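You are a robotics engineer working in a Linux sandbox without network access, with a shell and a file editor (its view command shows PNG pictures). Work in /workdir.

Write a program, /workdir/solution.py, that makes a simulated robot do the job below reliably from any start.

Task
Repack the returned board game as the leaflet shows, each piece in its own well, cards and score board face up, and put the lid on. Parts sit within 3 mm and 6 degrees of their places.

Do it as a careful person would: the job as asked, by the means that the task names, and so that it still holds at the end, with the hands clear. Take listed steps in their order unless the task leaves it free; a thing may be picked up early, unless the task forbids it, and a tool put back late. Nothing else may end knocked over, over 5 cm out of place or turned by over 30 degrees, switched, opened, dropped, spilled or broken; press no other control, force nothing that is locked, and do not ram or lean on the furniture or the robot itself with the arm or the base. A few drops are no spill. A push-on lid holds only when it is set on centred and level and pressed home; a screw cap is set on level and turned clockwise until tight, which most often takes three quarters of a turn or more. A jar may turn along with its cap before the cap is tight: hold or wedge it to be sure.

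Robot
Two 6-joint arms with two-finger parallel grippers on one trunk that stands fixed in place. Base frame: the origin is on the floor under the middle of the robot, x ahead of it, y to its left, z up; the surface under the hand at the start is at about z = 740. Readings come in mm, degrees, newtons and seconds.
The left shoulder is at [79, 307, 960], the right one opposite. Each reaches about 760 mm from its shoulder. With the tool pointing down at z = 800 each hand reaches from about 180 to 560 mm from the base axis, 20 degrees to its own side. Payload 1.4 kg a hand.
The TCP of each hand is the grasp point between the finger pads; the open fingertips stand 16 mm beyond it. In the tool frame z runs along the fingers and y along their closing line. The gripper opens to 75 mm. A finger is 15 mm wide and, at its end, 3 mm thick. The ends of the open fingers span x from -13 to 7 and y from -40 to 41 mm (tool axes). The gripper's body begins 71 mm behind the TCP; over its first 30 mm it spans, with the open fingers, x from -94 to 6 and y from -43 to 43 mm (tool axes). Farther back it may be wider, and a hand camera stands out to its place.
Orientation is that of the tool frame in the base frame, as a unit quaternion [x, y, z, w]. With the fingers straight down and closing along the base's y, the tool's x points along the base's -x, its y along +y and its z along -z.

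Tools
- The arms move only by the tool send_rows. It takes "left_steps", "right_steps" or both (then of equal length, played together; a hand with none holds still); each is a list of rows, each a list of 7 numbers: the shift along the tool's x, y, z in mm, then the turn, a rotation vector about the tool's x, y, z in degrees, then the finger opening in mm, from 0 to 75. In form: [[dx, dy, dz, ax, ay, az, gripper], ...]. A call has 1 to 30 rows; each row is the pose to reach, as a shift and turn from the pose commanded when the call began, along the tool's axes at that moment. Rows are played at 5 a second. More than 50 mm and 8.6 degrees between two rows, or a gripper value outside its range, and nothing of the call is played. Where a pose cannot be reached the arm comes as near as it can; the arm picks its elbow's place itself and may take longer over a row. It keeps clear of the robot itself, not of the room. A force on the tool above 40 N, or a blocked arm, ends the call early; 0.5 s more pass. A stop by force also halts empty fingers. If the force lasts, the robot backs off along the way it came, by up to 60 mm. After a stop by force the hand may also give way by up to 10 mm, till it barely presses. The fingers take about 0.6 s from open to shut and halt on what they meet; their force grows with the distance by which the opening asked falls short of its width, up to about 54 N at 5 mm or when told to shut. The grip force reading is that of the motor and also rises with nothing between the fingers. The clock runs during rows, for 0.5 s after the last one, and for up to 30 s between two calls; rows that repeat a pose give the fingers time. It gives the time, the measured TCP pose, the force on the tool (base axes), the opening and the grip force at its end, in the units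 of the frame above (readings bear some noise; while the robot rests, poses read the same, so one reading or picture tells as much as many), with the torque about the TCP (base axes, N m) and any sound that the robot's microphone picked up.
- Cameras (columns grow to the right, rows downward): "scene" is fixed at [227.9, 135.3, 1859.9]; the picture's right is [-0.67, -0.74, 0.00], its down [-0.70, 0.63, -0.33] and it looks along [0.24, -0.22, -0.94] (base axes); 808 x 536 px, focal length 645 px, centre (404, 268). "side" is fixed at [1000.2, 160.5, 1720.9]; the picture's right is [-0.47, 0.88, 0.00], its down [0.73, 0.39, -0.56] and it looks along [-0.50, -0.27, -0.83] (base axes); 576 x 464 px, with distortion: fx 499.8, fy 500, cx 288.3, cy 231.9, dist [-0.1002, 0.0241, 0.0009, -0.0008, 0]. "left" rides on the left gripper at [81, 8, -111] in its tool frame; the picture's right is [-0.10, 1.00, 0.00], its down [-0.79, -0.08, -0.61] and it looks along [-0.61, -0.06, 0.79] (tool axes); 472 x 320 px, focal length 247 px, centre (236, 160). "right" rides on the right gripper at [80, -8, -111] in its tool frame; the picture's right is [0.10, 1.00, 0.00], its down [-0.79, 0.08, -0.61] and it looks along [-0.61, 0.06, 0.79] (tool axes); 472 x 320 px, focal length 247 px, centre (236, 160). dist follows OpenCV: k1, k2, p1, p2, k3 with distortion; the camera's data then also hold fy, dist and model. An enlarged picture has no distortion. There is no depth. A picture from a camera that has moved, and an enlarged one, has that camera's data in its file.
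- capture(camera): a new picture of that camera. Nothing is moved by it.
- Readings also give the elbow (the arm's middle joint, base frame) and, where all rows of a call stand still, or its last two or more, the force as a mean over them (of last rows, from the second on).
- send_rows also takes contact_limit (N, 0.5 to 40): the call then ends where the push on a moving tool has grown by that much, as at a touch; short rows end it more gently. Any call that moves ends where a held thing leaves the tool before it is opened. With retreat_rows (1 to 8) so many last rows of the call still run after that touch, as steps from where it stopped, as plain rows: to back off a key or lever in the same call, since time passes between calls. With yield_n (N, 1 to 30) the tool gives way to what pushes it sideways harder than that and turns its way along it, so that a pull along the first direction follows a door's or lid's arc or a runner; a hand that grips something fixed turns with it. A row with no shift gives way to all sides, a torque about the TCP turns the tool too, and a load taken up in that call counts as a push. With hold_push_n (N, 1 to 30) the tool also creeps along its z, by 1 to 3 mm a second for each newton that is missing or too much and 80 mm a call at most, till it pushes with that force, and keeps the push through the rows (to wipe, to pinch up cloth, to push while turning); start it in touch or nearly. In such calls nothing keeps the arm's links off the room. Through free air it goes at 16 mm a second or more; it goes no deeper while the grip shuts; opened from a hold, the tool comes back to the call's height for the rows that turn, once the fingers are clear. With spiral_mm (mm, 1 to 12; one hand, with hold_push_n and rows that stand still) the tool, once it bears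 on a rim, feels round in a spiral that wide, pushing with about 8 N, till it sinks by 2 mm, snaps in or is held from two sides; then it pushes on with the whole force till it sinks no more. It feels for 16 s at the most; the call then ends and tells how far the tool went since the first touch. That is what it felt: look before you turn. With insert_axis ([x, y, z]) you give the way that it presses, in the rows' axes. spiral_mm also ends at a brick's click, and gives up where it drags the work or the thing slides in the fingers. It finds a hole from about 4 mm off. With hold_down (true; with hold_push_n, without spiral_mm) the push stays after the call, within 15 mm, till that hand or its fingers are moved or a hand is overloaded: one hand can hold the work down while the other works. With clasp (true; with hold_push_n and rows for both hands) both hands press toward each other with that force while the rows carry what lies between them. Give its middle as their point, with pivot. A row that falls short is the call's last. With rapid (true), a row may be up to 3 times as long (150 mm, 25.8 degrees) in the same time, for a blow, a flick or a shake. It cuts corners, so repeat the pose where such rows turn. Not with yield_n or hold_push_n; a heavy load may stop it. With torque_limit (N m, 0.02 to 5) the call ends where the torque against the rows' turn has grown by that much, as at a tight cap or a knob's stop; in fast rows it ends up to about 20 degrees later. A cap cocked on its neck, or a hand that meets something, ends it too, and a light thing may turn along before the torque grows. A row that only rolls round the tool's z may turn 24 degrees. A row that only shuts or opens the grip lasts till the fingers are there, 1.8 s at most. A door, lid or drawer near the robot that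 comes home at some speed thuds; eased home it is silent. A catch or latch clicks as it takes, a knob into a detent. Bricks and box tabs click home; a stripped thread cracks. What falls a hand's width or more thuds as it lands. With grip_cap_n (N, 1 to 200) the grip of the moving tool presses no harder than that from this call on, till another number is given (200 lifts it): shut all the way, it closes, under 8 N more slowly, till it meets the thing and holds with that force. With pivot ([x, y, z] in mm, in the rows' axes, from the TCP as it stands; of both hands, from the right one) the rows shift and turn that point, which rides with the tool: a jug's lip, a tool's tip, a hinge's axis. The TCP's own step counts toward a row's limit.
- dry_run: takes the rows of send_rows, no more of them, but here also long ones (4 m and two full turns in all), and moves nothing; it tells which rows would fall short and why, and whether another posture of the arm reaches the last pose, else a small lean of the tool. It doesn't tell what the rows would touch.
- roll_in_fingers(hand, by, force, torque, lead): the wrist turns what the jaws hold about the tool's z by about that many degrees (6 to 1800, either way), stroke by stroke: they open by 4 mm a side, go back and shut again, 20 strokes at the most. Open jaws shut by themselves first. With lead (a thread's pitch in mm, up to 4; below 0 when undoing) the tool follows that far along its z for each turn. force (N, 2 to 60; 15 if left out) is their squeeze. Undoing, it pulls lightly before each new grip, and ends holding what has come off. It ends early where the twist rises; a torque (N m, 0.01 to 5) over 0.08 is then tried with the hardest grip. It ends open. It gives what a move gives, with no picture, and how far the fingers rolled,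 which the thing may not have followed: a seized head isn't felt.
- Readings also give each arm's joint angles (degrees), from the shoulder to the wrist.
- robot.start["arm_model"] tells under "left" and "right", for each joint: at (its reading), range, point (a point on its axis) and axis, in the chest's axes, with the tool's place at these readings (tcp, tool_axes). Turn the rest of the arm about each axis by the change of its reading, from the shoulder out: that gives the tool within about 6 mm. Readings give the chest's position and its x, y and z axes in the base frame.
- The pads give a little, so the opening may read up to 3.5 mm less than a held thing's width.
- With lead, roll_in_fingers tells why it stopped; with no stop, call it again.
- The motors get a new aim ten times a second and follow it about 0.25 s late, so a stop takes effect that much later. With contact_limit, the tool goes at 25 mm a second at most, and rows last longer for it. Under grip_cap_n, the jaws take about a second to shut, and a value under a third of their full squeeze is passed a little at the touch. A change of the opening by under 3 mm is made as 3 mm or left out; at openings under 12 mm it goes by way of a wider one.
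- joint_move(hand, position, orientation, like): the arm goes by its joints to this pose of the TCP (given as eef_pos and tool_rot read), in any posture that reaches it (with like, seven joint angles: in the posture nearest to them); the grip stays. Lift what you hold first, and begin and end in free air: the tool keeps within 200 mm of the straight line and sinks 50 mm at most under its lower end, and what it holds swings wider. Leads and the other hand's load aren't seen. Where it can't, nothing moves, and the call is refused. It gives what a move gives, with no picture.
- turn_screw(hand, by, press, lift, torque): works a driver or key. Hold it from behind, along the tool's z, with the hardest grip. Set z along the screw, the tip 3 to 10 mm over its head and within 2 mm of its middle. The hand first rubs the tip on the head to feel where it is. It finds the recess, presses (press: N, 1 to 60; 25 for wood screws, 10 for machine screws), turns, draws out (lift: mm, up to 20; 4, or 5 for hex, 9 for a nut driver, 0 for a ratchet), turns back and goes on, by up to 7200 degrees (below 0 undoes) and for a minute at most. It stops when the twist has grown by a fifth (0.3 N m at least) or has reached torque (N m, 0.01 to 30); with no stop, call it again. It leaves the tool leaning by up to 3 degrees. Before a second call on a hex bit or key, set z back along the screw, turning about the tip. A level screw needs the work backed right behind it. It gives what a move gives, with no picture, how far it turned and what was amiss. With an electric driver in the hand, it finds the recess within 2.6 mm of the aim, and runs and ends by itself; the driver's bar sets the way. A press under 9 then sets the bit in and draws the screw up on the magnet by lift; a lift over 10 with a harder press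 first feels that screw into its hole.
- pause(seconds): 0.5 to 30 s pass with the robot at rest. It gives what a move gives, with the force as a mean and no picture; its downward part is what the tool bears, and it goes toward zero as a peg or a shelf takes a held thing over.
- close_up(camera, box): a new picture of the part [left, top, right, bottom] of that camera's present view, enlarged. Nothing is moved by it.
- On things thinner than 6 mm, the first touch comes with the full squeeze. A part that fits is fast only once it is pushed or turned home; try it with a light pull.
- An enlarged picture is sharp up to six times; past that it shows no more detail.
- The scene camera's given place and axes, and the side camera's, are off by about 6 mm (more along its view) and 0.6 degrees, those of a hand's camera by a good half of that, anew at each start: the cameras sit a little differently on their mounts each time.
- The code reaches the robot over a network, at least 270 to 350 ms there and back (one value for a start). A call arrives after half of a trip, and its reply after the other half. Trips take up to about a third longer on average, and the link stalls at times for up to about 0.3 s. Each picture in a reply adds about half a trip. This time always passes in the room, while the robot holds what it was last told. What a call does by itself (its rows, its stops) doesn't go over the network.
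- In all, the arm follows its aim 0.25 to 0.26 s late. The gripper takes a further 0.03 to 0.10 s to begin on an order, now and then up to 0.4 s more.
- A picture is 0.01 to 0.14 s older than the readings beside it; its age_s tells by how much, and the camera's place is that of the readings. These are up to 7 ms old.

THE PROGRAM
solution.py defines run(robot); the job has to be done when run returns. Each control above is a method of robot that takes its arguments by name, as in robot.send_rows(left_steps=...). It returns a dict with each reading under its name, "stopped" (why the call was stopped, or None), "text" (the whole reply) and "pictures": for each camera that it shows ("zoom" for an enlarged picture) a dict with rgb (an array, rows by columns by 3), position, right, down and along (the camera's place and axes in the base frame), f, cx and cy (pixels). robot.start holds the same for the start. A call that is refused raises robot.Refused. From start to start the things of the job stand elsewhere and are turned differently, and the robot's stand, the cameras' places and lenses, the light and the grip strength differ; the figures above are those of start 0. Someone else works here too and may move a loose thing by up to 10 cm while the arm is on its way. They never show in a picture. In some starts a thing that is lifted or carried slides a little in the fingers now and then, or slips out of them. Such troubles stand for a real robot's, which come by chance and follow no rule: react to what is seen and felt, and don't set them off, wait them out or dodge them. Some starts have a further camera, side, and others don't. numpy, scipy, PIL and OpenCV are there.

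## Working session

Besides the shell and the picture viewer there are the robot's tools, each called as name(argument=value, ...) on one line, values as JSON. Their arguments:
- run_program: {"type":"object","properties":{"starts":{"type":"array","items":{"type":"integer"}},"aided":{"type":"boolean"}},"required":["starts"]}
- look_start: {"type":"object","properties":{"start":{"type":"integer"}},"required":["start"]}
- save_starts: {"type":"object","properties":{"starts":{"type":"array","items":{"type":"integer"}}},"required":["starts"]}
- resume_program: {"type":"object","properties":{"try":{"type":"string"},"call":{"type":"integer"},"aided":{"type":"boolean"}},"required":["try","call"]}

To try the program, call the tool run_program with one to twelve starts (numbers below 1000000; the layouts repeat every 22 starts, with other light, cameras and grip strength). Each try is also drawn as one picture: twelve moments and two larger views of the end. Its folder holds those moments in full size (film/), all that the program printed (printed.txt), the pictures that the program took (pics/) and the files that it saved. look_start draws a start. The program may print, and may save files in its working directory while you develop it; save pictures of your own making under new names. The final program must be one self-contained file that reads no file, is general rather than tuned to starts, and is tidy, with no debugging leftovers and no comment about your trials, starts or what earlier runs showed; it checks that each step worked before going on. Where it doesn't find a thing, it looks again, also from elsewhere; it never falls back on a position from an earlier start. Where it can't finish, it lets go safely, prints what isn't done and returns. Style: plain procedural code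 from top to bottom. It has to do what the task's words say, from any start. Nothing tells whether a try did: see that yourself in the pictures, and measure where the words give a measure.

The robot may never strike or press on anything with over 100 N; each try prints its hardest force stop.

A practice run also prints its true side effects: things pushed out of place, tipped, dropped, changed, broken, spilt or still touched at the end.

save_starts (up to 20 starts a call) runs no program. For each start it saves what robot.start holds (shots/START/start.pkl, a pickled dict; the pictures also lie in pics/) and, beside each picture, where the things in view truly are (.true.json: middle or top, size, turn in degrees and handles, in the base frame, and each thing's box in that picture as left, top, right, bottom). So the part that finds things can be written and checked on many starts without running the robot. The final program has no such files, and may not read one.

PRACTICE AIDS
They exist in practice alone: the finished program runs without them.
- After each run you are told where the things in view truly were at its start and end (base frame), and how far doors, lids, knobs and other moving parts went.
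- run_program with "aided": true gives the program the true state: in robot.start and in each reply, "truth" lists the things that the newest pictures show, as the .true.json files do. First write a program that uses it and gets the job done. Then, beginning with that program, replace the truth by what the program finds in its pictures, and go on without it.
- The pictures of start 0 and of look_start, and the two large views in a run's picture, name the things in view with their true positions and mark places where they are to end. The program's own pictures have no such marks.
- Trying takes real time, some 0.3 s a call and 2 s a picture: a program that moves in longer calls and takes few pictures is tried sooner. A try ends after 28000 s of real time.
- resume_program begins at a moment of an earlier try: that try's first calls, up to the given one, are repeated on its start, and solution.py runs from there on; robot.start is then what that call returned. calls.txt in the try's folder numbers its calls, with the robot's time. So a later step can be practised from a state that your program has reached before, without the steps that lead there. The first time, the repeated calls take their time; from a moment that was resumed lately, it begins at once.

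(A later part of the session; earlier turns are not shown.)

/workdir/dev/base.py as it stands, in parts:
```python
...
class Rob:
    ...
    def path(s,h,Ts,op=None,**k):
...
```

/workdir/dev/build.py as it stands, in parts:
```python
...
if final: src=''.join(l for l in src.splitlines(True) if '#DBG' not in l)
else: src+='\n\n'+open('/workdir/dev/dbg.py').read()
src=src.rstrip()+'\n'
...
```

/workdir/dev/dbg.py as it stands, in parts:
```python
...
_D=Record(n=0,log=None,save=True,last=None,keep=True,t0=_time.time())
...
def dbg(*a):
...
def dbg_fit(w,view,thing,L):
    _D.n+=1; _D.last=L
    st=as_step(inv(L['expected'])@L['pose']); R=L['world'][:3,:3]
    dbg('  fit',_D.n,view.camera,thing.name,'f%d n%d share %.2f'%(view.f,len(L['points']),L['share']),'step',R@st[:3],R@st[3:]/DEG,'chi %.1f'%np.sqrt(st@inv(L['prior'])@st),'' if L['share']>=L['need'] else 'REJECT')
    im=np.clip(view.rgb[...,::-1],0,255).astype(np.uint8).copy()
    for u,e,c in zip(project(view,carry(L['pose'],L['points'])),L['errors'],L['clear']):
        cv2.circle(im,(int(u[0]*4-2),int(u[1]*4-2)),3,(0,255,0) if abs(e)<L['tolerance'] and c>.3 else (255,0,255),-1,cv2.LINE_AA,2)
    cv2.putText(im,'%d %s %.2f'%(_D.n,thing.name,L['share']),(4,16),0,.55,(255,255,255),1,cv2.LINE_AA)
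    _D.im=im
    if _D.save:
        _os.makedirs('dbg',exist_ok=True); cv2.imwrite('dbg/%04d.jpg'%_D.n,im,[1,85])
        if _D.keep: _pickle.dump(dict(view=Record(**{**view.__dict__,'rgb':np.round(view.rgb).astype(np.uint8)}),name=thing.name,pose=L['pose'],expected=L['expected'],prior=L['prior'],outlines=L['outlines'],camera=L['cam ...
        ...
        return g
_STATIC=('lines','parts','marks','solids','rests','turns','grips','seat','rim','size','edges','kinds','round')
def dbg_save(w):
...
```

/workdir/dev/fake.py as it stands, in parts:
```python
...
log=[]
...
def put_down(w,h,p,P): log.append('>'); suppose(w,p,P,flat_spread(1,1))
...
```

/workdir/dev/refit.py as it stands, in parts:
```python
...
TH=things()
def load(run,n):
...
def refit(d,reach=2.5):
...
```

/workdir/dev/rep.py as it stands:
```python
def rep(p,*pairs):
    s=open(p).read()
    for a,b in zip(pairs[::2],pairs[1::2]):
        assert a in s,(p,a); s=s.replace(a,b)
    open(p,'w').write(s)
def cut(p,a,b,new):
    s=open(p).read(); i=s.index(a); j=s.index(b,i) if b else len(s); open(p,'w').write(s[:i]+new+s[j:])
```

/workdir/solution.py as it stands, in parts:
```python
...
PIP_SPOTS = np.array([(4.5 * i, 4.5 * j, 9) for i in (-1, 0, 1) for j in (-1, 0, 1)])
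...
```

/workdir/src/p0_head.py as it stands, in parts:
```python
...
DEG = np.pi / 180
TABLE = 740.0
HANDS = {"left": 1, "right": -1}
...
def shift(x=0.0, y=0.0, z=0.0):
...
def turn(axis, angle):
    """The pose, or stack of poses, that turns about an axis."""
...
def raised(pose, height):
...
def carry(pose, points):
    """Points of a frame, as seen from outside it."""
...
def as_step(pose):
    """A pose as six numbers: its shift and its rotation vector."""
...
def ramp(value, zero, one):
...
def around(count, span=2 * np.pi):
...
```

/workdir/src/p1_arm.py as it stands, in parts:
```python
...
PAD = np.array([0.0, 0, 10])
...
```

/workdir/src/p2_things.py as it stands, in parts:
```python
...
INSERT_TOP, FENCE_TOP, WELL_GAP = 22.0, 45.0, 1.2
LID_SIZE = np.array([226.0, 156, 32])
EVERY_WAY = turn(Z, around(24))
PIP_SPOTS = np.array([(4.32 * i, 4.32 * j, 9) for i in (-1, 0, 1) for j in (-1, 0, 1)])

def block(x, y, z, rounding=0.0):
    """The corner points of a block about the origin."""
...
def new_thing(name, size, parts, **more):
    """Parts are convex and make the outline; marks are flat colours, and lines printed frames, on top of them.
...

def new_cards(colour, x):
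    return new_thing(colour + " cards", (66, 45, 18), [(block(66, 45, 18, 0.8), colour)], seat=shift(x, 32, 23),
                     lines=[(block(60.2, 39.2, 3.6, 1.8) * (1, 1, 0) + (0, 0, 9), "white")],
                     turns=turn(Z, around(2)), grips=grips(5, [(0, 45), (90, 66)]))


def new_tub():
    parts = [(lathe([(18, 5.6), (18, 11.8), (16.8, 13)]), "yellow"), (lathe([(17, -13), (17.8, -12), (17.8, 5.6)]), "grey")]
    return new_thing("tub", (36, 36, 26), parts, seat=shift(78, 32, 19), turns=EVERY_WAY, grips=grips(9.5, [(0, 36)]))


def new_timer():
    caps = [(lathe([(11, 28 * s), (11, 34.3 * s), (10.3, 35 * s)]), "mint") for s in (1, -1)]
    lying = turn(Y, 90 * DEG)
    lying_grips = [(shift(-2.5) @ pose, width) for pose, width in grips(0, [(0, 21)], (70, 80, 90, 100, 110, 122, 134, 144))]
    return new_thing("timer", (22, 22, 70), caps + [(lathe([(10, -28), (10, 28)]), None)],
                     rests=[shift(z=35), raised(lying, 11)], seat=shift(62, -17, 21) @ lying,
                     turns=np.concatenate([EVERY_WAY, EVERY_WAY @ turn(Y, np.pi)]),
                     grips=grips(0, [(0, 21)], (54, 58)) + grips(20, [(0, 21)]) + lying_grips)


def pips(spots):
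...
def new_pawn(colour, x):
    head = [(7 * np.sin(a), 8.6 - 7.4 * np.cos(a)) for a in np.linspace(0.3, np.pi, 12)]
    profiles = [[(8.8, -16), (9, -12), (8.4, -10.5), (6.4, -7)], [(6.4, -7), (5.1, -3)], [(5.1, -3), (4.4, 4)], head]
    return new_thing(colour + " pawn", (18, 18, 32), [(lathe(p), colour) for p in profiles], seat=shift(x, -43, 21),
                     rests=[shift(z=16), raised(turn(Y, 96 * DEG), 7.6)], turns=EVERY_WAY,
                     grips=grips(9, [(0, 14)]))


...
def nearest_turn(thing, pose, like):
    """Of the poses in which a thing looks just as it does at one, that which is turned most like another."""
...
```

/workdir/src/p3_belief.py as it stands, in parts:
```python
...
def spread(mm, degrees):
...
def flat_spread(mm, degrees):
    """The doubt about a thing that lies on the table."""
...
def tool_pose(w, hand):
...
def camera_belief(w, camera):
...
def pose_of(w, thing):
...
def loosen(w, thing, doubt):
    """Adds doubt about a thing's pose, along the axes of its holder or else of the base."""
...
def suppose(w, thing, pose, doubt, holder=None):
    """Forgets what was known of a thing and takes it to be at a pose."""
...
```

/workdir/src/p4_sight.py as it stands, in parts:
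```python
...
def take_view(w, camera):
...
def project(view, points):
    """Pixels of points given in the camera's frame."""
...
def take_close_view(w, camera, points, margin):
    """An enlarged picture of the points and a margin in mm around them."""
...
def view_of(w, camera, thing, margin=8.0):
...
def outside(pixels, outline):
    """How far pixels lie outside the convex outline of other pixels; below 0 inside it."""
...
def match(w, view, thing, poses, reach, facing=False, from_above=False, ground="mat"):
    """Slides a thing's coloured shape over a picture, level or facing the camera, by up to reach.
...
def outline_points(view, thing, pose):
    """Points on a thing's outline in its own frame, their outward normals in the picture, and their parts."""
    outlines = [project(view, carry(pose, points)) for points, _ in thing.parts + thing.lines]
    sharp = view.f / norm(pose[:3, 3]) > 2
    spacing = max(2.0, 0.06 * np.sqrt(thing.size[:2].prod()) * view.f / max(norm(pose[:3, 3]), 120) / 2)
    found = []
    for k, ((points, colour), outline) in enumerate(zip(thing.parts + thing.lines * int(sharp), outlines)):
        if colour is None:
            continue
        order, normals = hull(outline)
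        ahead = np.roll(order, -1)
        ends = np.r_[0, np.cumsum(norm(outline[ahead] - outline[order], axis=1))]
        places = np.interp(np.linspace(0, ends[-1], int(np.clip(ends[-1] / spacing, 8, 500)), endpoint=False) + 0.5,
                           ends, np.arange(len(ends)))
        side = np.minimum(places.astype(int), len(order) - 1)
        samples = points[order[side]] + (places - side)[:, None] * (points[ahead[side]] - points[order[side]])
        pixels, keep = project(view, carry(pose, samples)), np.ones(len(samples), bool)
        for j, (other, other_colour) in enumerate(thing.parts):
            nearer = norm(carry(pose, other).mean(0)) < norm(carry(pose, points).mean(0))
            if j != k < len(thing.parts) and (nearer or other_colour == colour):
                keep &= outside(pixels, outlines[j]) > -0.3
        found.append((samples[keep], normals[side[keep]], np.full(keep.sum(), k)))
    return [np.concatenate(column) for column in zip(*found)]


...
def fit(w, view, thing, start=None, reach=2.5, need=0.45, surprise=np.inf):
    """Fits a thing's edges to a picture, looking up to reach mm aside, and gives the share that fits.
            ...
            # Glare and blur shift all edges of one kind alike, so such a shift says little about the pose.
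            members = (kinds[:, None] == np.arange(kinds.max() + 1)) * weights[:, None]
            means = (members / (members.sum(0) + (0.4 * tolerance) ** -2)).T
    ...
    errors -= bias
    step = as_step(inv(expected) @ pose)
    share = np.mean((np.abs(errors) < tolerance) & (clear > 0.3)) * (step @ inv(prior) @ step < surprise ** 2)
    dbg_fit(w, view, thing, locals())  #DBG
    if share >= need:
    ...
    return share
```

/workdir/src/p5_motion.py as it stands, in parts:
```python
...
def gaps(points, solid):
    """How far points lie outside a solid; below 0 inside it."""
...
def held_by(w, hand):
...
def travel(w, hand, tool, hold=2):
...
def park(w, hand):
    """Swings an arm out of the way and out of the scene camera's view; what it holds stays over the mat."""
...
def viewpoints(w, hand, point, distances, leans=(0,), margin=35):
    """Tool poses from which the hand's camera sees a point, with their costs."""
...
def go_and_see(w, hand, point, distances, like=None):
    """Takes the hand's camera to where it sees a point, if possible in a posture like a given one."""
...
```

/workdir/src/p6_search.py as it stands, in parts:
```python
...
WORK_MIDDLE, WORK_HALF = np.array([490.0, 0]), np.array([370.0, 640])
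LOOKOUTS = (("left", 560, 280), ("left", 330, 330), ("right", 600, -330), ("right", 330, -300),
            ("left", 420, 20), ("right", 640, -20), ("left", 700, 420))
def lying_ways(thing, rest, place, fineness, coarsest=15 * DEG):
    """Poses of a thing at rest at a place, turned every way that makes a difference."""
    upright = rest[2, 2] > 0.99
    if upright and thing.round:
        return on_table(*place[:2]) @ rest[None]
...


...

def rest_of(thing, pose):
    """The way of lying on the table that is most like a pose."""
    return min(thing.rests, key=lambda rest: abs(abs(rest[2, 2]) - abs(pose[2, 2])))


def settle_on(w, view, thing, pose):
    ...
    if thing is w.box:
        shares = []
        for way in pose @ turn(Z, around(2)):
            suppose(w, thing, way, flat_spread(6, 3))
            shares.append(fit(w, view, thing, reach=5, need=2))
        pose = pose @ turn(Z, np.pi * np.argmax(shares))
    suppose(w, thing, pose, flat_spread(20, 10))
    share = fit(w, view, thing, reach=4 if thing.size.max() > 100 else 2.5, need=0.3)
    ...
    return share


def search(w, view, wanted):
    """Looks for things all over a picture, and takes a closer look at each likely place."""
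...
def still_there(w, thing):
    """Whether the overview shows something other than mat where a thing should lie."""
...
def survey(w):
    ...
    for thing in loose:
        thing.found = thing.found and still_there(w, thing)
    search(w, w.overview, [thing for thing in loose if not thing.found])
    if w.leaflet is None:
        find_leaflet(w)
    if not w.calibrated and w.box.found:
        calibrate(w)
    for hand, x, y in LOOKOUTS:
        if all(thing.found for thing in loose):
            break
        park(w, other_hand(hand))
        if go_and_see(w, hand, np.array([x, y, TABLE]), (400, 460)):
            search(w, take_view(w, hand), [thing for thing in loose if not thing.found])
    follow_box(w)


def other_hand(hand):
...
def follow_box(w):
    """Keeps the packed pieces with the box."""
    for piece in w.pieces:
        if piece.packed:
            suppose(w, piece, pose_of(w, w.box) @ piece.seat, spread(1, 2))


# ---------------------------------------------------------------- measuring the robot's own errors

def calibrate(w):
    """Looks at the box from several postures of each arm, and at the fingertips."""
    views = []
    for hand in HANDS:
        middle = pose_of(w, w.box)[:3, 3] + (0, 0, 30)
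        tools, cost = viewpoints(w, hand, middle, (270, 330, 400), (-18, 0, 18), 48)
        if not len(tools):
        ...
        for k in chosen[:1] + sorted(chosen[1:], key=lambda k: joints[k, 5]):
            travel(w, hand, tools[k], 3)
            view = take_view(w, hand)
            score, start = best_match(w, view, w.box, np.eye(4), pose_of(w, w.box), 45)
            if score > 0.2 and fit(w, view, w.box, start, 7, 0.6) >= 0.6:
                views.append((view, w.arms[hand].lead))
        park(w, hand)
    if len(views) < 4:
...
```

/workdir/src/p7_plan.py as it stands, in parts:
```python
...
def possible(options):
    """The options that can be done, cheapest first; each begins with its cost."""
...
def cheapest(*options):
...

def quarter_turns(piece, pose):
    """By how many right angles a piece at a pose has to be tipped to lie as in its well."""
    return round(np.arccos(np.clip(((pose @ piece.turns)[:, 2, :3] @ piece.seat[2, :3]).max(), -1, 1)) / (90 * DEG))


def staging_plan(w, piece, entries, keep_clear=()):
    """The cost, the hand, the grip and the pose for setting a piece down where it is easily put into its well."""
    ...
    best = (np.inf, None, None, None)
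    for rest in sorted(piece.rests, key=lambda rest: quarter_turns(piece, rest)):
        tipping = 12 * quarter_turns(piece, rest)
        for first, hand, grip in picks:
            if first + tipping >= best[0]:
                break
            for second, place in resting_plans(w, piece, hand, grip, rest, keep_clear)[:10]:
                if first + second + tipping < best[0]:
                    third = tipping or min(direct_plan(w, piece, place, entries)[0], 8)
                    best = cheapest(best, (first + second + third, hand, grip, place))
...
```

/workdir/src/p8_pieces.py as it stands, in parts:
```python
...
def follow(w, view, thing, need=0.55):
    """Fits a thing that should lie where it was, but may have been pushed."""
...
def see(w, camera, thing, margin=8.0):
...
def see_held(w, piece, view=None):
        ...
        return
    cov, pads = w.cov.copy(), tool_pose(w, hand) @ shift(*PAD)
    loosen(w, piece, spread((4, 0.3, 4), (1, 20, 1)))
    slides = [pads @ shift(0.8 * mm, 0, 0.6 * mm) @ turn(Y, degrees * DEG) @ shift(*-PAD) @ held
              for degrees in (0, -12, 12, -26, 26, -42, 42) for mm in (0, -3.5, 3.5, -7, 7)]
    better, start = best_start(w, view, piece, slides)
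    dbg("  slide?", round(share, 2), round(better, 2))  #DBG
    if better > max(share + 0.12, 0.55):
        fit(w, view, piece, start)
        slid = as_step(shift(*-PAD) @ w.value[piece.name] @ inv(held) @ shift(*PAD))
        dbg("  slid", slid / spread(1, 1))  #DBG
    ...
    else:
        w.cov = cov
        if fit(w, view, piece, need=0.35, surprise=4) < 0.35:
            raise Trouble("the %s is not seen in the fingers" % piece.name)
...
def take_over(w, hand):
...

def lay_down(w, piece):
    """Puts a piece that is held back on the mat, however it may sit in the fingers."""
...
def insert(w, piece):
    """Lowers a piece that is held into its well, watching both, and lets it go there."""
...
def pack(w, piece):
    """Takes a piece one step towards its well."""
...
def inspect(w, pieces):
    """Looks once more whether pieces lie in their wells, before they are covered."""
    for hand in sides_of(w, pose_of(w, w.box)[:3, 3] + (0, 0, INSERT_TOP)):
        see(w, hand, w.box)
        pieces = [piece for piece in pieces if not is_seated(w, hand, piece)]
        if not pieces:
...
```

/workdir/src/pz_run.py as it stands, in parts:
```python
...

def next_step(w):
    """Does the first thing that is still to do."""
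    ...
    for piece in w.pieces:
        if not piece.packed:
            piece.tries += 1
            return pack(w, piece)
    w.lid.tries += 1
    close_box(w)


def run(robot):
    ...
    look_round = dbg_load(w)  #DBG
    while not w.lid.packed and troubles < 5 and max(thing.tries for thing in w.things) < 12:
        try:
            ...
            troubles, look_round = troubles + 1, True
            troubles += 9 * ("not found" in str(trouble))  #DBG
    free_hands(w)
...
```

```bash
cd /workdir; python - <<'E'
import sys; sys.path.insert(0,'/workdir/dev')
from rep import *
rep('src/p2_things.py',
'''    return new_thing("tub", (36, 36, 26), parts, seat=shift(78, 32, 19), turns=EVERY_WAY, grips=grips(9.5, [(0, 36)]))
''','''    from_below = [(UPSIDE_DOWN @ pose, width) for pose, width in grips(7, [(0, 36)], (0, 30, 55))]
    return new_thing("tub", (36, 36, 26), parts, seat=shift(78, 32, 19), turns=EVERY_WAY,
                     rests=[shift(z=13), raised(LYING, 18), raised(UPSIDE_DOWN, 13)],
                     grips=grips(9.5, [(0, 36)]) + lying_grips(2, 36, (66, 90, 114, 135)) + from_below)
''',
'''    lying = turn(Y, 90 * DEG)
    lying_grips = [(shift(-2.5) @ pose, width) for pose, width in grips(0, [(0, 21)], (70, 80, 90, 100, 110, 122, 134, 144))]
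''','''    sideways = lying_grips(0, 21, (70, 80, 90, 100, 110, 122, 134, 144))
''','''raised(lying, 11)], seat=shift(62, -17, 21) @ lying,''','''raised(LYING, 11)], seat=shift(62, -17, 21) @ LYING,''',
'''EVERY_WAY @ turn(Y, np.pi)]),''','''EVERY_WAY @ UPSIDE_DOWN]),''','''grips(20, [(0, 21)]) + lying_grips)''','''grips(20, [(0, 21)]) + sideways)''',
'''def new_cards(''','''def lying_grips(height, width, tilts):
    """Grips on a round thing that lies on its side, with the pads just above its axis."""
    return [(shift(-2.7) @ pose, width) for pose, width in grips(height, [(0, width)], tilts)]


def new_cards(''',
'''EVERY_WAY = turn(Z, around(24))
''','''EVERY_WAY, LYING, UPSIDE_DOWN = turn(Z, around(24)), turn(Y, 90 * DEG), turn(Y, 180 * DEG)
''',
'''    return new_thing(colour + " pawn",''','''    from_below = [(UPSIDE_DOWN @ pose, width) for pose, width in grips(13, [(0, 18)], (-15, 0, 20, 42, 55))]
    return new_thing(colour + " pawn",''',
'''grips=grips(9, [(0, 14)]))''','''grips=grips(9, [(0, 14)]) + lying_grips(8.6, 14, (67, 80, 96, 112, 128, 144)) + from_below)''')
rep('src/p6_search.py',
'''    upright = rest[2, 2] > 0.99
''','''    upright = abs(rest[2, 2]) > 0.99
''',
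'''def rest_of(thing, pose):
    """The way of lying on the table that is most like a pose."""
    return min(thing.rests, key=lambda rest: abs(abs(rest[2, 2]) - abs(pose[2, 2])))
''','''def tipping(thing, pose, other):
    """The least angle by which a thing has to be tipped from one pose to lie as in another."""
    return np.arccos(np.clip(((pose @ thing.turns)[:, 2, :3] @ other[2, :3]).max(), -1, 1))


def rest_of(thing, pose):
    """The way of lying on the table that is most like a pose."""
    return min(thing.rests, key=lambda rest: tipping(thing, pose, rest))


def is_on_mat(thing, pose):
    rest = rest_of(thing, pose)
    return pose[2, 3] < TABLE + rest[2, 3] + 4 and tipping(thing, pose, rest) < 8 * DEG


def is_in_box(w, pose):
    return w.box.found and gaps(pose[:3, 3], (pose_of(w, w.box), w.box.size / 2 + (0, 0, 50))) < 0


def best_start(w, view, thing, starts, doubt, reach):
    """Takes a thing to be at that one of several poses from which its edges fit best, and gives that fit's share."""
    shares = []
    for start in starts:
        suppose(w, thing, start, doubt, thing.holder)
        shares.append(fit(w, view, thing, reach=reach, need=np.inf))
    suppose(w, thing, starts[np.argmax(shares)], doubt, thing.holder)
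    return max(shares)
''',
'''        shares = []
        for way in pose @ turn(Z, around(2)):
            suppose(w, thing, way, flat_spread(6, 3))
            shares.append(fit(w, view, thing, reach=5, need=2))
        pose = pose @ turn(Z, np.pi * np.argmax(shares))
''','''        best_start(w, view, thing, pose @ turn(Z, around(2)), flat_spread(6, 3), 5)
        pose = pose_of(w, thing)
''',
'''    for hand, x, y in LOOKOUTS:
        if all(thing.found for thing in loose):
            break
        park(w, other_hand(hand))
        if go_and_see(w, hand, np.array([x, y, TABLE]), (400, 460)):
            search(w, take_view(w, hand), [thing for thing in loose if not thing.found])
    follow_box(w)
''','''    for piece in w.pieces:
        if w.box.found and not piece.found and pose_of(w, piece)[2, 3] > 0:
            search_near(w, piece, pose_of(w, piece)[:2, 3])
    for hand, x, y in LOOKOUTS:
        if all(thing.found for thing in loose):
            break
        park(w, other_hand(hand))
        if go_and_see(w, hand, np.array([x, y, TABLE]), (400, 460)):
            search(w, take_view(w, hand), [thing for thing in loose if not thing.found])
    for piece in w.pieces:
        if w.box.found and not piece.found:
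            search_near(w, piece, pose_of(w, w.box)[:2, 3])
''',
'''        thing.found = thing.found and still_there(w, thing)
    search(w, w.overview, [thing for thing in loose if not thing.found])
''','''        thing.found = thing.found and still_there(w, thing)
        if thing.die and not thing.found:
            thing.lines = []
    search(w, w.overview, [thing for thing in loose if not thing.found])
    follow_box(w)
''',
'''            suppose(w, piece, pose_of(w, w.box) @ piece.seat, spread(1, 2))
''','''            suppose(w, piece, nearest_turn(piece, pose_of(w, w.box) @ piece.seat, pose_of(w, piece)), spread(1, 2))


def is_seated(w, camera, piece):
    """Looks whether a piece lies in its well."""
    seat = nearest_turn(piece, piece.seat, inv(pose_of(w, w.box)) @ pose_of(w, piece))
    view = take_close_view(w, camera, carry(pose_of(w, w.box) @ seat, block(*piece.size)), 14)
    fit(w, view, w.box, need=0.5, surprise=5)
    suppose(w, piece, pose_of(w, w.box) @ seat, spread((1, 1, 0.7), (1, 1, 2)))
    share = fit(w, view, piece, reach=3, need=0.6)
    piece.found = piece.packed = share >= 0.6 and is_in_well(w, piece)
    dbg("SEAT", piece.name, piece.packed, round(share, 2), (inv(pose_of(w, w.box)) @ pose_of(w, piece) - seat)[:3, 3])  #DBG
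    return piece.packed


def is_in_well(w, piece):
    pose = inv(pose_of(w, w.box)) @ pose_of(w, piece)
    return ((np.abs(pose - piece.seat)[:3, 3] < (3, 3, 2)).all() and tipping(piece, pose, piece.seat) < 5 * DEG)


def look_from_new_side(w, point, sides):
    """Takes a hand's camera to see a point from another side than those in the list, and gives that hand."""
    options = []
    for hand in HANDS:
        tools, costs = viewpoints(w, hand, point, (200, 250, 330))
        eyes = (tools @ w.value[hand])[:, :3, 3]
        costs = costs + norm(eyes - point, axis=1) / 100 + w.arms[hand].parked + 3 * bool(held_by(w, hand))
        costs += sum(4 * ramp(norm(eyes - side, axis=1), 140, 40) for side in sides)
        options += [(cost, hand, tool, eye) for cost, tool, eye in zip(costs, tools, eyes)]
    if not options:
        return None
    _, hand, tool, eye = cheapest(*options)
    sides.append(eye)
    take_over(w, hand)
    travel(w, hand, tool, 3)
    return hand


def is_explained(w, view, piece, pose):
    """Whether another piece shows a piece's colour where that would be in a picture."""
    to_camera = inv(camera_belief(w, view.camera)[0])
    pixel, own = project(view, (to_camera @ pose)[None, :3, 3]), piece.parts[0][1].replace("mint", "green")
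    return any(outside(pixel, project(view, carry(to_camera @ pose_of(w, other), points)))[0] < 4
               for other in w.pieces if other.found and other is not piece for points, colour in other.parts + other.marks
               if colour and colour.replace("mint", "green") == own)


def search_near(w, piece, place):
    """Looks from close by for a piece that may lie anyhow about a place: in the box, or on another thing."""
    point, sides = np.r_[place, TABLE + INSERT_TOP], []
    by_box = norm(place - pose_of(w, w.box)[:2, 3]) < 150
    for _ in range(3):
        hand = look_from_new_side(w, point, sides)
        if not hand:
            return
        if by_box:
            see(w, hand, w.box)
            if is_seated(w, hand, piece):
                return
        view = take_view(w, hand)
        hints = [hint for rest in piece.rests for hint in
                 match(w, view, piece, raised(lying_ways(piece, rest, place, 8), INSERT_TOP), 120, ground="any")]
        hints = [hint for hint in hints if hint[0] > 0.3 and not is_explained(w, view, piece, hint[1])]
        if not hints:
            continue
        score, pose = max(hints, key=lambda hint: hint[0])
        view = take_close_view(w, hand, carry(pose, block(*piece.size)), 18)
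        level = np.concatenate([lying_ways(piece, rest, (0, 0), 8, 22 * DEG) for rest in piece.rests])
        level[:, :3, 3] = 0
        starts = [match(w, view, piece, shift(*pose[:3, 3]) @ tilt @ level, 14, True, ground="any")[0][1] for tilt in TILTS]
        share = best_start(w, view, piece, starts, spread(14, 12), 3.5)
        dbg("NEAR", piece.name, round(score, 2), round(share, 2), pose_of(w, piece)[:3, 3], pose_of(w, piece)[:3, 2])  #DBG
        if share >= 0.55:
            fit(w, view, piece, reach=3.5)
            hand = look_from_new_side(w, pose_of(w, piece)[:3, 3], sides)
            if hand and by_box:
                see(w, hand, w.box)
            if hand and follow(w, view_of(w, hand, piece, 18), piece):
                piece.packed = is_in_well(w, piece)
                dbg("NEAR", piece.name, piece.packed, pose_of(w, piece)[:3, 3], pose_of(w, piece)[:3, 2])  #DBG
                return
        piece.found = False
''',
'''LOOKOUTS = (''','''TILTS = [turn(Z, way) @ turn(Y, tilt * DEG) @ turn(Z, -way) for tilt, count in ((0, 1), (18, 6), (36, 9)) for way in around(count)]
LOOKOUTS = (''',
'''            travel(w, hand, tools[k], 3)
            view = take_view(w, hand)
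''','''            try:
                travel(w, hand, tools[k], 3)
            except Trouble:
                continue
            view = take_view(w, hand)
''')
rep('src/p7_plan.py','''def quarter_turns(piece, pose):
    """By how many right angles a piece at a pose has to be tipped to lie as in its well."""
    return round(np.arccos(np.clip(((pose @ piece.turns)[:, 2, :3] @ piece.seat[2, :3]).max(), -1, 1)) / (90 * DEG))


''','','''    for rest in sorted(piece.rests, key=lambda rest: quarter_turns(piece, rest)):
        tipping = 12 * quarter_turns(piece, rest)
''','''    for wrong_way, rest in possible((12 * round(tipping(piece, rest, piece.seat) / (90 * DEG)), rest) for rest in piece.rests):
''','first + tipping >=','first + wrong_way >=','second + tipping <','second + wrong_way <','third = tipping or','third = wrong_way or')
rep('src/p8_pieces.py',
'''    cov, pads = w.cov.copy(), tool_pose(w, hand) @ shift(*PAD)
    loosen(w, piece, spread((4, 0.3, 4), (1, 20, 1)))
''','''    cov, pads = w.cov.copy(), tool_pose(w, hand) @ shift(*PAD)
''','''    better, start = best_start(w, view, piece, slides)
''','''    better = best_start(w, view, piece, slides, spread((3, 0.3, 3), (0.7, 10, 0.7)), 2.5)
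''','''        fit(w, view, piece, start)
        slid''','''        fit(w, view, piece)
        slid''','''        w.cov = cov
''','''        w.cov, w.value[piece.name] = cov, held
''','''    for hand in sides_of(w, pose_of(w, w.box)[:3, 3] + (0, 0, INSERT_TOP)):
        see(w, hand, w.box)
''','''    sides = []
    for _ in range(3):
        hand = look_from_new_side(w, np.mean([pose_of(w, piece)[:3, 3] for piece in pieces], 0) + (0, 0, 18), sides)
        see(w, hand or "scene", w.box)
''','''if not is_seated(w, hand, piece)]''','''if not is_seated(w, hand or "scene", piece)]''')
cut('src/pz_run.py','def lay_down(','def next_step(','')
rep('src/pz_run.py','''        if not piece.packed:
            piece.tries += 1
            return pack(w, piece)
    w.lid.tries += 1
''','''        if not piece.packed:
            if piece is w.pieces[-1]:
                inspect(w, w.pieces[:-1])
            piece.tries += 1
            return pack(w, piece)
    w.lid.tries += 1
''','''troubles += 9 * ("not found" in str(trouble))''','''troubles += 3 * ("not found" in str(trouble))''','troubles < 5','troubles < 7')
rep('src/p4_sight.py','''    share = np.mean((np.abs(errors) < tolerance) & (clear > 0.3)) * (step @ inv(prior) @ step < surprise ** 2)
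''','''    share = np.mean((np.abs(errors) < tolerance) & (clear > 0.3)) * (step @ inv(prior) @ step < surprise ** 2)
''')
rep('dev/dbg.py','''    _D.n+=1; _D.last=L
''','''    if L['need']==np.inf and _D.save: return
    _D.n+=1; _D.last=L
''',"""_STATIC=('lines',""","""_STATIC=(""")
E
python dev/build.py; cat dev/fake.py; cat dev/f.sh
```

```text
2350 lines
"""planning-only test: things are teleported"""
import sys,pickle,time; sys.path[:0]=['/workdir','/workdir/dev']
from solution import *
import solution as S, lay
from mont import mont
S._D.save=False
class Fake:
    def __init__(s,st): s.start=st
def world(s,rng=None):
    st=pickle.load(open(f'/workdir/shots/{s%22}/start.pkl','rb')); w=new_world(Fake(st)); L=list(lay.LAY[s%22]); w.leaflet=shift(876,0,890),np.array([150.,226,150])
    for t in w.things:
        key={'cards':'pack'}.get(t.name.split()[-1],t.name.split()[-1]); x=[x for x in L if x['name'].endswith(key)][0]; L.remove(x)
        suppose(w,t,on_table(*x['centre'][:2],x['yaw']*DEG)@t.rests[0],flat_spread(1,1))
    return w
log=[]
def tilt(T): return '%+d'%(np.degrees(np.arcsin(-T[2,0])))
def pick_up(w,h,p,g):
    c,P=way_to_thing(w,h,p,pose_of(w,p),g); log.append('%s:%s%s'%(p.name[:3],h[0],tilt(P@g[0]))); p.g=g
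def put_down(w,h,p,P): log.append('>'); suppose(w,p,P,flat_spread(1,1))
def insert(w,h,p): p.packed=True; follow_box(w)
def drag_box(w,way,h,g): log.append('DRAG%s%d'%(h[0],len(way))); suppose(w,w.box,way[-1],flat_spread(1,1))
def lift_lid_on(w,t): log.append('LID %.1f %s'%(clasp_plan(w,pose_of(w,w.lid))[0],list(t.values()))); w.lid.packed=True
class Pulled(Exception): pass
_dp=S.dragging_plan
def dp(w,t,way,g,o):
    r=_dp(w,t,way,g,o)
    if r and t is w.lid: suppose(w,t,way[r[2]-1],flat_spread(1,1)); log.append('PULL%s%d %s'%(r[0][0],r[2],way[r[2]-1][:2,3].round())); raise Pulled
    return r
S.pick_up,S.put_down,S.insert,S.drag_box,S.lift_lid_on,S.press_lid,S.dragging_plan=pick_up,put_down,insert,drag_box,lift_lid_on,(lambda w:0),dp
if __name__=='__main__':
  for s in map(int,sys.argv[1:]):
    w=world(s); log.clear(); t0=time.time()
    try:
        for k in range(40):
            try: next_step(w)
            except Pulled: pass
            if w.lid.packed: break
        else: log.append('LOOP')
    except Trouble as e: log.append('TROUBLE '+str(e))
    print(s,'%.0fs'%(time.time()-t0),pose_of(w,w.box)[:2,3].round(),' '.join(log).replace(' >','>')[:420],flush=True)
export OMP_NUM_THREADS=1 OPENBLAS_NUM_THREADS=1; cd /workdir
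(timeout 550 python dev/fake.py $1 > /tmp/a 2>&1 & timeout 550 python dev/fake.py $2 > /tmp/b 2>&1; wait; cat /tmp/a /tmp/b | sed 's/ [a-z]*:[lr][-+][012]*0 / /g; s/ [a-z]*:[lr][-+][012]*0 / /g;s/ [a-z]*:[lr][-+][012]*0 / /g' | cut -c1-230)
```

```bash
cd /workdir; python - <<'E'
import sys; sys.path.insert(0,'/workdir/dev')
from rep import *
rep('dev/fake.py','''def put_down(w,h,p,P): log.append('>'); suppose(w,p,P,flat_spread(1,1))
def insert(w,h,p): p.packed=True; follow_box(w)
''','''def put_down(w,p,P): log.append('>'+'^'*int(round(tipping(p,P,pose_of(w,p))/1.57))); suppose(w,p,P,flat_spread(1,1))
def insert(w,p): p.packed=True; follow_box(w)
S.see_held=S.inspect=lambda *a:0
''')
E
cat > dev/r4.py <<'E'
from refit import *
for run,n,pad in (('030_start2',65,(0,0,5)),('030_start2',69,(0,0,5)),('030_start3',139,(0,0,5))):
    d=load('/workdir/runs/'+run,n); t=TH[d['name']]
    if t.die: t.lines=pips(PIP_SPOTS[::2])
    s,L,im0=refit(d); tool=inv(d['mount']); held=d['mount']@d['expected']; res=[]
    for deg in (0,-12,12,-26,26,-42,42):
        for mm in (0,-3.5,3.5,-7,7):
            e=dict(d); H=shift(*PAD)@shift(.8*mm,0,.6*mm)@turn(Y,deg*DEG)@shift(*-PAD)@held; e['expected']=tool@H
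            inw=block_diag(H[:3,:3].T,H[:3,:3].T); e['prior']=inw@np.diag(spread((3,.3,3),(.7,10,.7))**2)@inw.T+np.diag(spread(.08,.05)**2)
            s2,L,im=refit(e); res.append((s2,as_step(shift(*-PAD)@d['mount']@L['pose']@inv(held)@shift(*PAD))/spread(1,1),im))
    res.sort(key=lambda r:-r[0]); print(run,n,'tight',round(s,2))
    for r in res[:12:2]: print('  ',round(r[0],2),r[1])
    cv2.imwrite('../v/r%d.png'%n,np.hstack([im0,res[0][2]]))
E
cd dev; time python r4.py; cd ..; python dev/mont.py v/a.png 1 944 v/r65.png v/r69.png v/r139.png
```

```text
030_start2 65 tight 0.14
   0.77 [-0.13 -0.1  -1.03 -0.51 13.76  0.45]
   0.76 [-0.14 -0.11 -1.01 -0.5  13.76  0.46]
   0.6 [ 4.14 -0.14  4.87 -0.39 26.41  0.45]
   0.52 [ 0.37 -0.08 -0.75 -0.33 12.62  0.42]
   0.43 [-3.49 -0.87 -6.86 -0.33 -1.83  1.77]
   0.4 [-3.12 -1.15 -7.18 -0.75 -1.68  2.45]
030_start2 69 tight 0.3
   0.65 [-10.96   0.1    6.76  -0.91  -0.62   0.67]
   0.6 [-6.67 -0.16  3.62 -0.59 -3.04  1.11]
   0.54 [-6.45 -1.18 -3.34 -1.62  6.17 -0.18]
   0.51 [-6.83 -0.29 -2.29 -0.81 27.44  0.41]
   0.5 [-7.78 -0.23 -4.84 -0.66 10.34  0.75]
   0.49 [ 6.45 -0.24 -4.54 -0.14  3.65 -0.26]
030_start3 139 tight 0.61
   0.98 [ -7.23  -0.51  12.9   -0.27 -17.09   0.07]
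   0.77 [-4.16 -0.3   9.39 -0.52 -4.47  0.1 ]
   0.75 [-2.9  -0.21  7.73 -0.41 -2.03  0.2 ]
   0.75 [-2.86 -0.21  7.67 -0.39 -2.    0.22]
   0.75 [-2.96 -0.21  7.81 -0.45 -2.12  0.17]
   0.75 [-3.01 -0.22  7.9  -0.36 -1.95  0.24]
real	0m3.213s
user	0m3.263s
sys	0m0.072s
```

View /workdir/v/a.png

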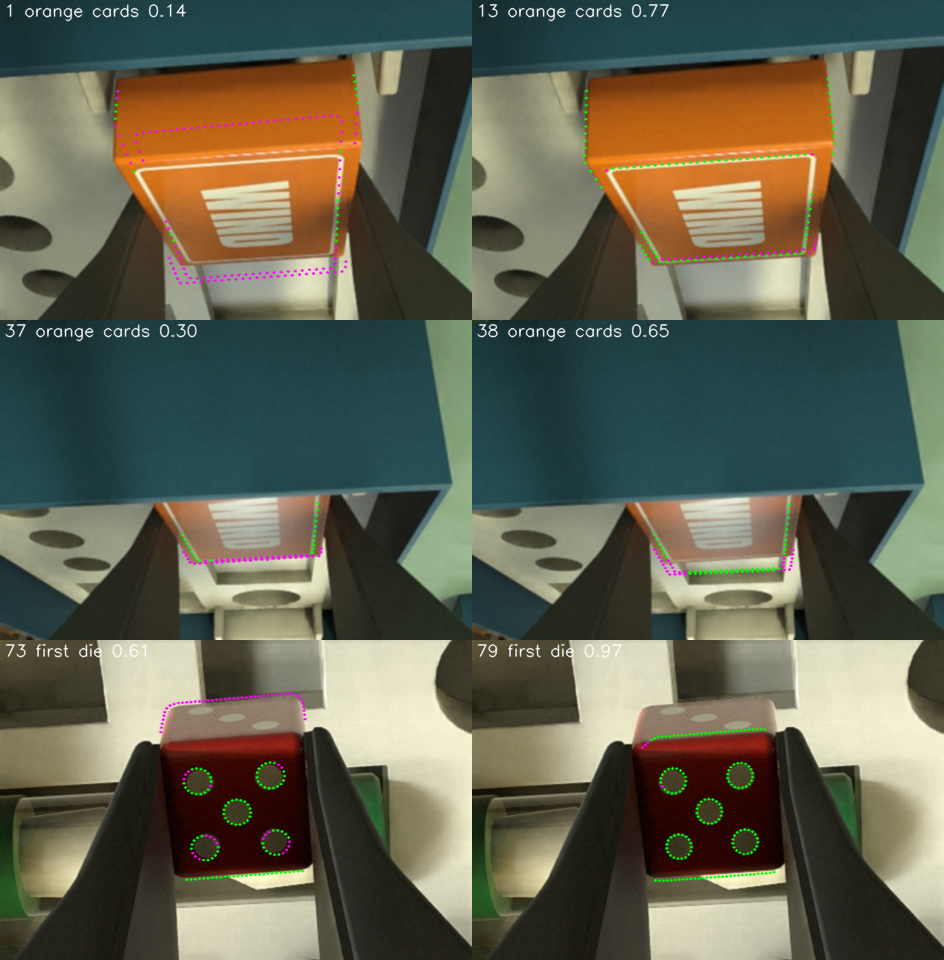

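```bash
cd /workdir; python - <<'E'
import sys; sys.path.insert(0,'/workdir/dev')
from rep import *
rep('src/p4_sight.py','''        for j, (other, other_colour) in enumerate(thing.parts):
''','''        if thing.die and len(thing.lines) > 3 and sharp:
            keep &= samples[:, 2] > 6
        for j, (other, other_colour) in enumerate(thing.parts):
''')
E
python dev/build.py; cd dev; sed -i "s/for run,n,pad in (.*/for run,n,pad in (('030_start3',138,0),('030_start3',139,0),('030_start3',148,0)):/; s/res\[:12:2\]/res[:9:3]/" r4.py; python r4.py; cd ..; python dev/mont.py v/a.png 1 944 v/r138.png v/r139.png v/r148.png
```

```text
2352 lines
030_start3 138 tight 1.0
   1.0 [-3.68 -0.28  4.79 -0.09 -0.64 -0.21]
   1.0 [-4.01 -0.31  5.2  -0.07 -1.26 -0.23]
   1.0 [-3.55 -0.27  4.65 -0.14 -0.12 -0.2 ]
030_start3 139 tight 0.98
   1.0 [-3.37 -0.24  8.37 -0.48 -2.61  0.18]
   1.0 [-3.49 -0.25  8.53 -0.5  -2.88  0.15]
   1.0 [-3.85 -0.28  9.   -0.52 -3.61  0.11]
030_start3 148 tight 0.89
   1.0 [-3.38  0.17  1.04  0.48 16.39 -0.04]
   1.0 [-3.21  0.19  0.71  0.47 16.91 -0.05]
   1.0 [-3.06  0.2   0.42  0.45 17.34 -0.06]
```

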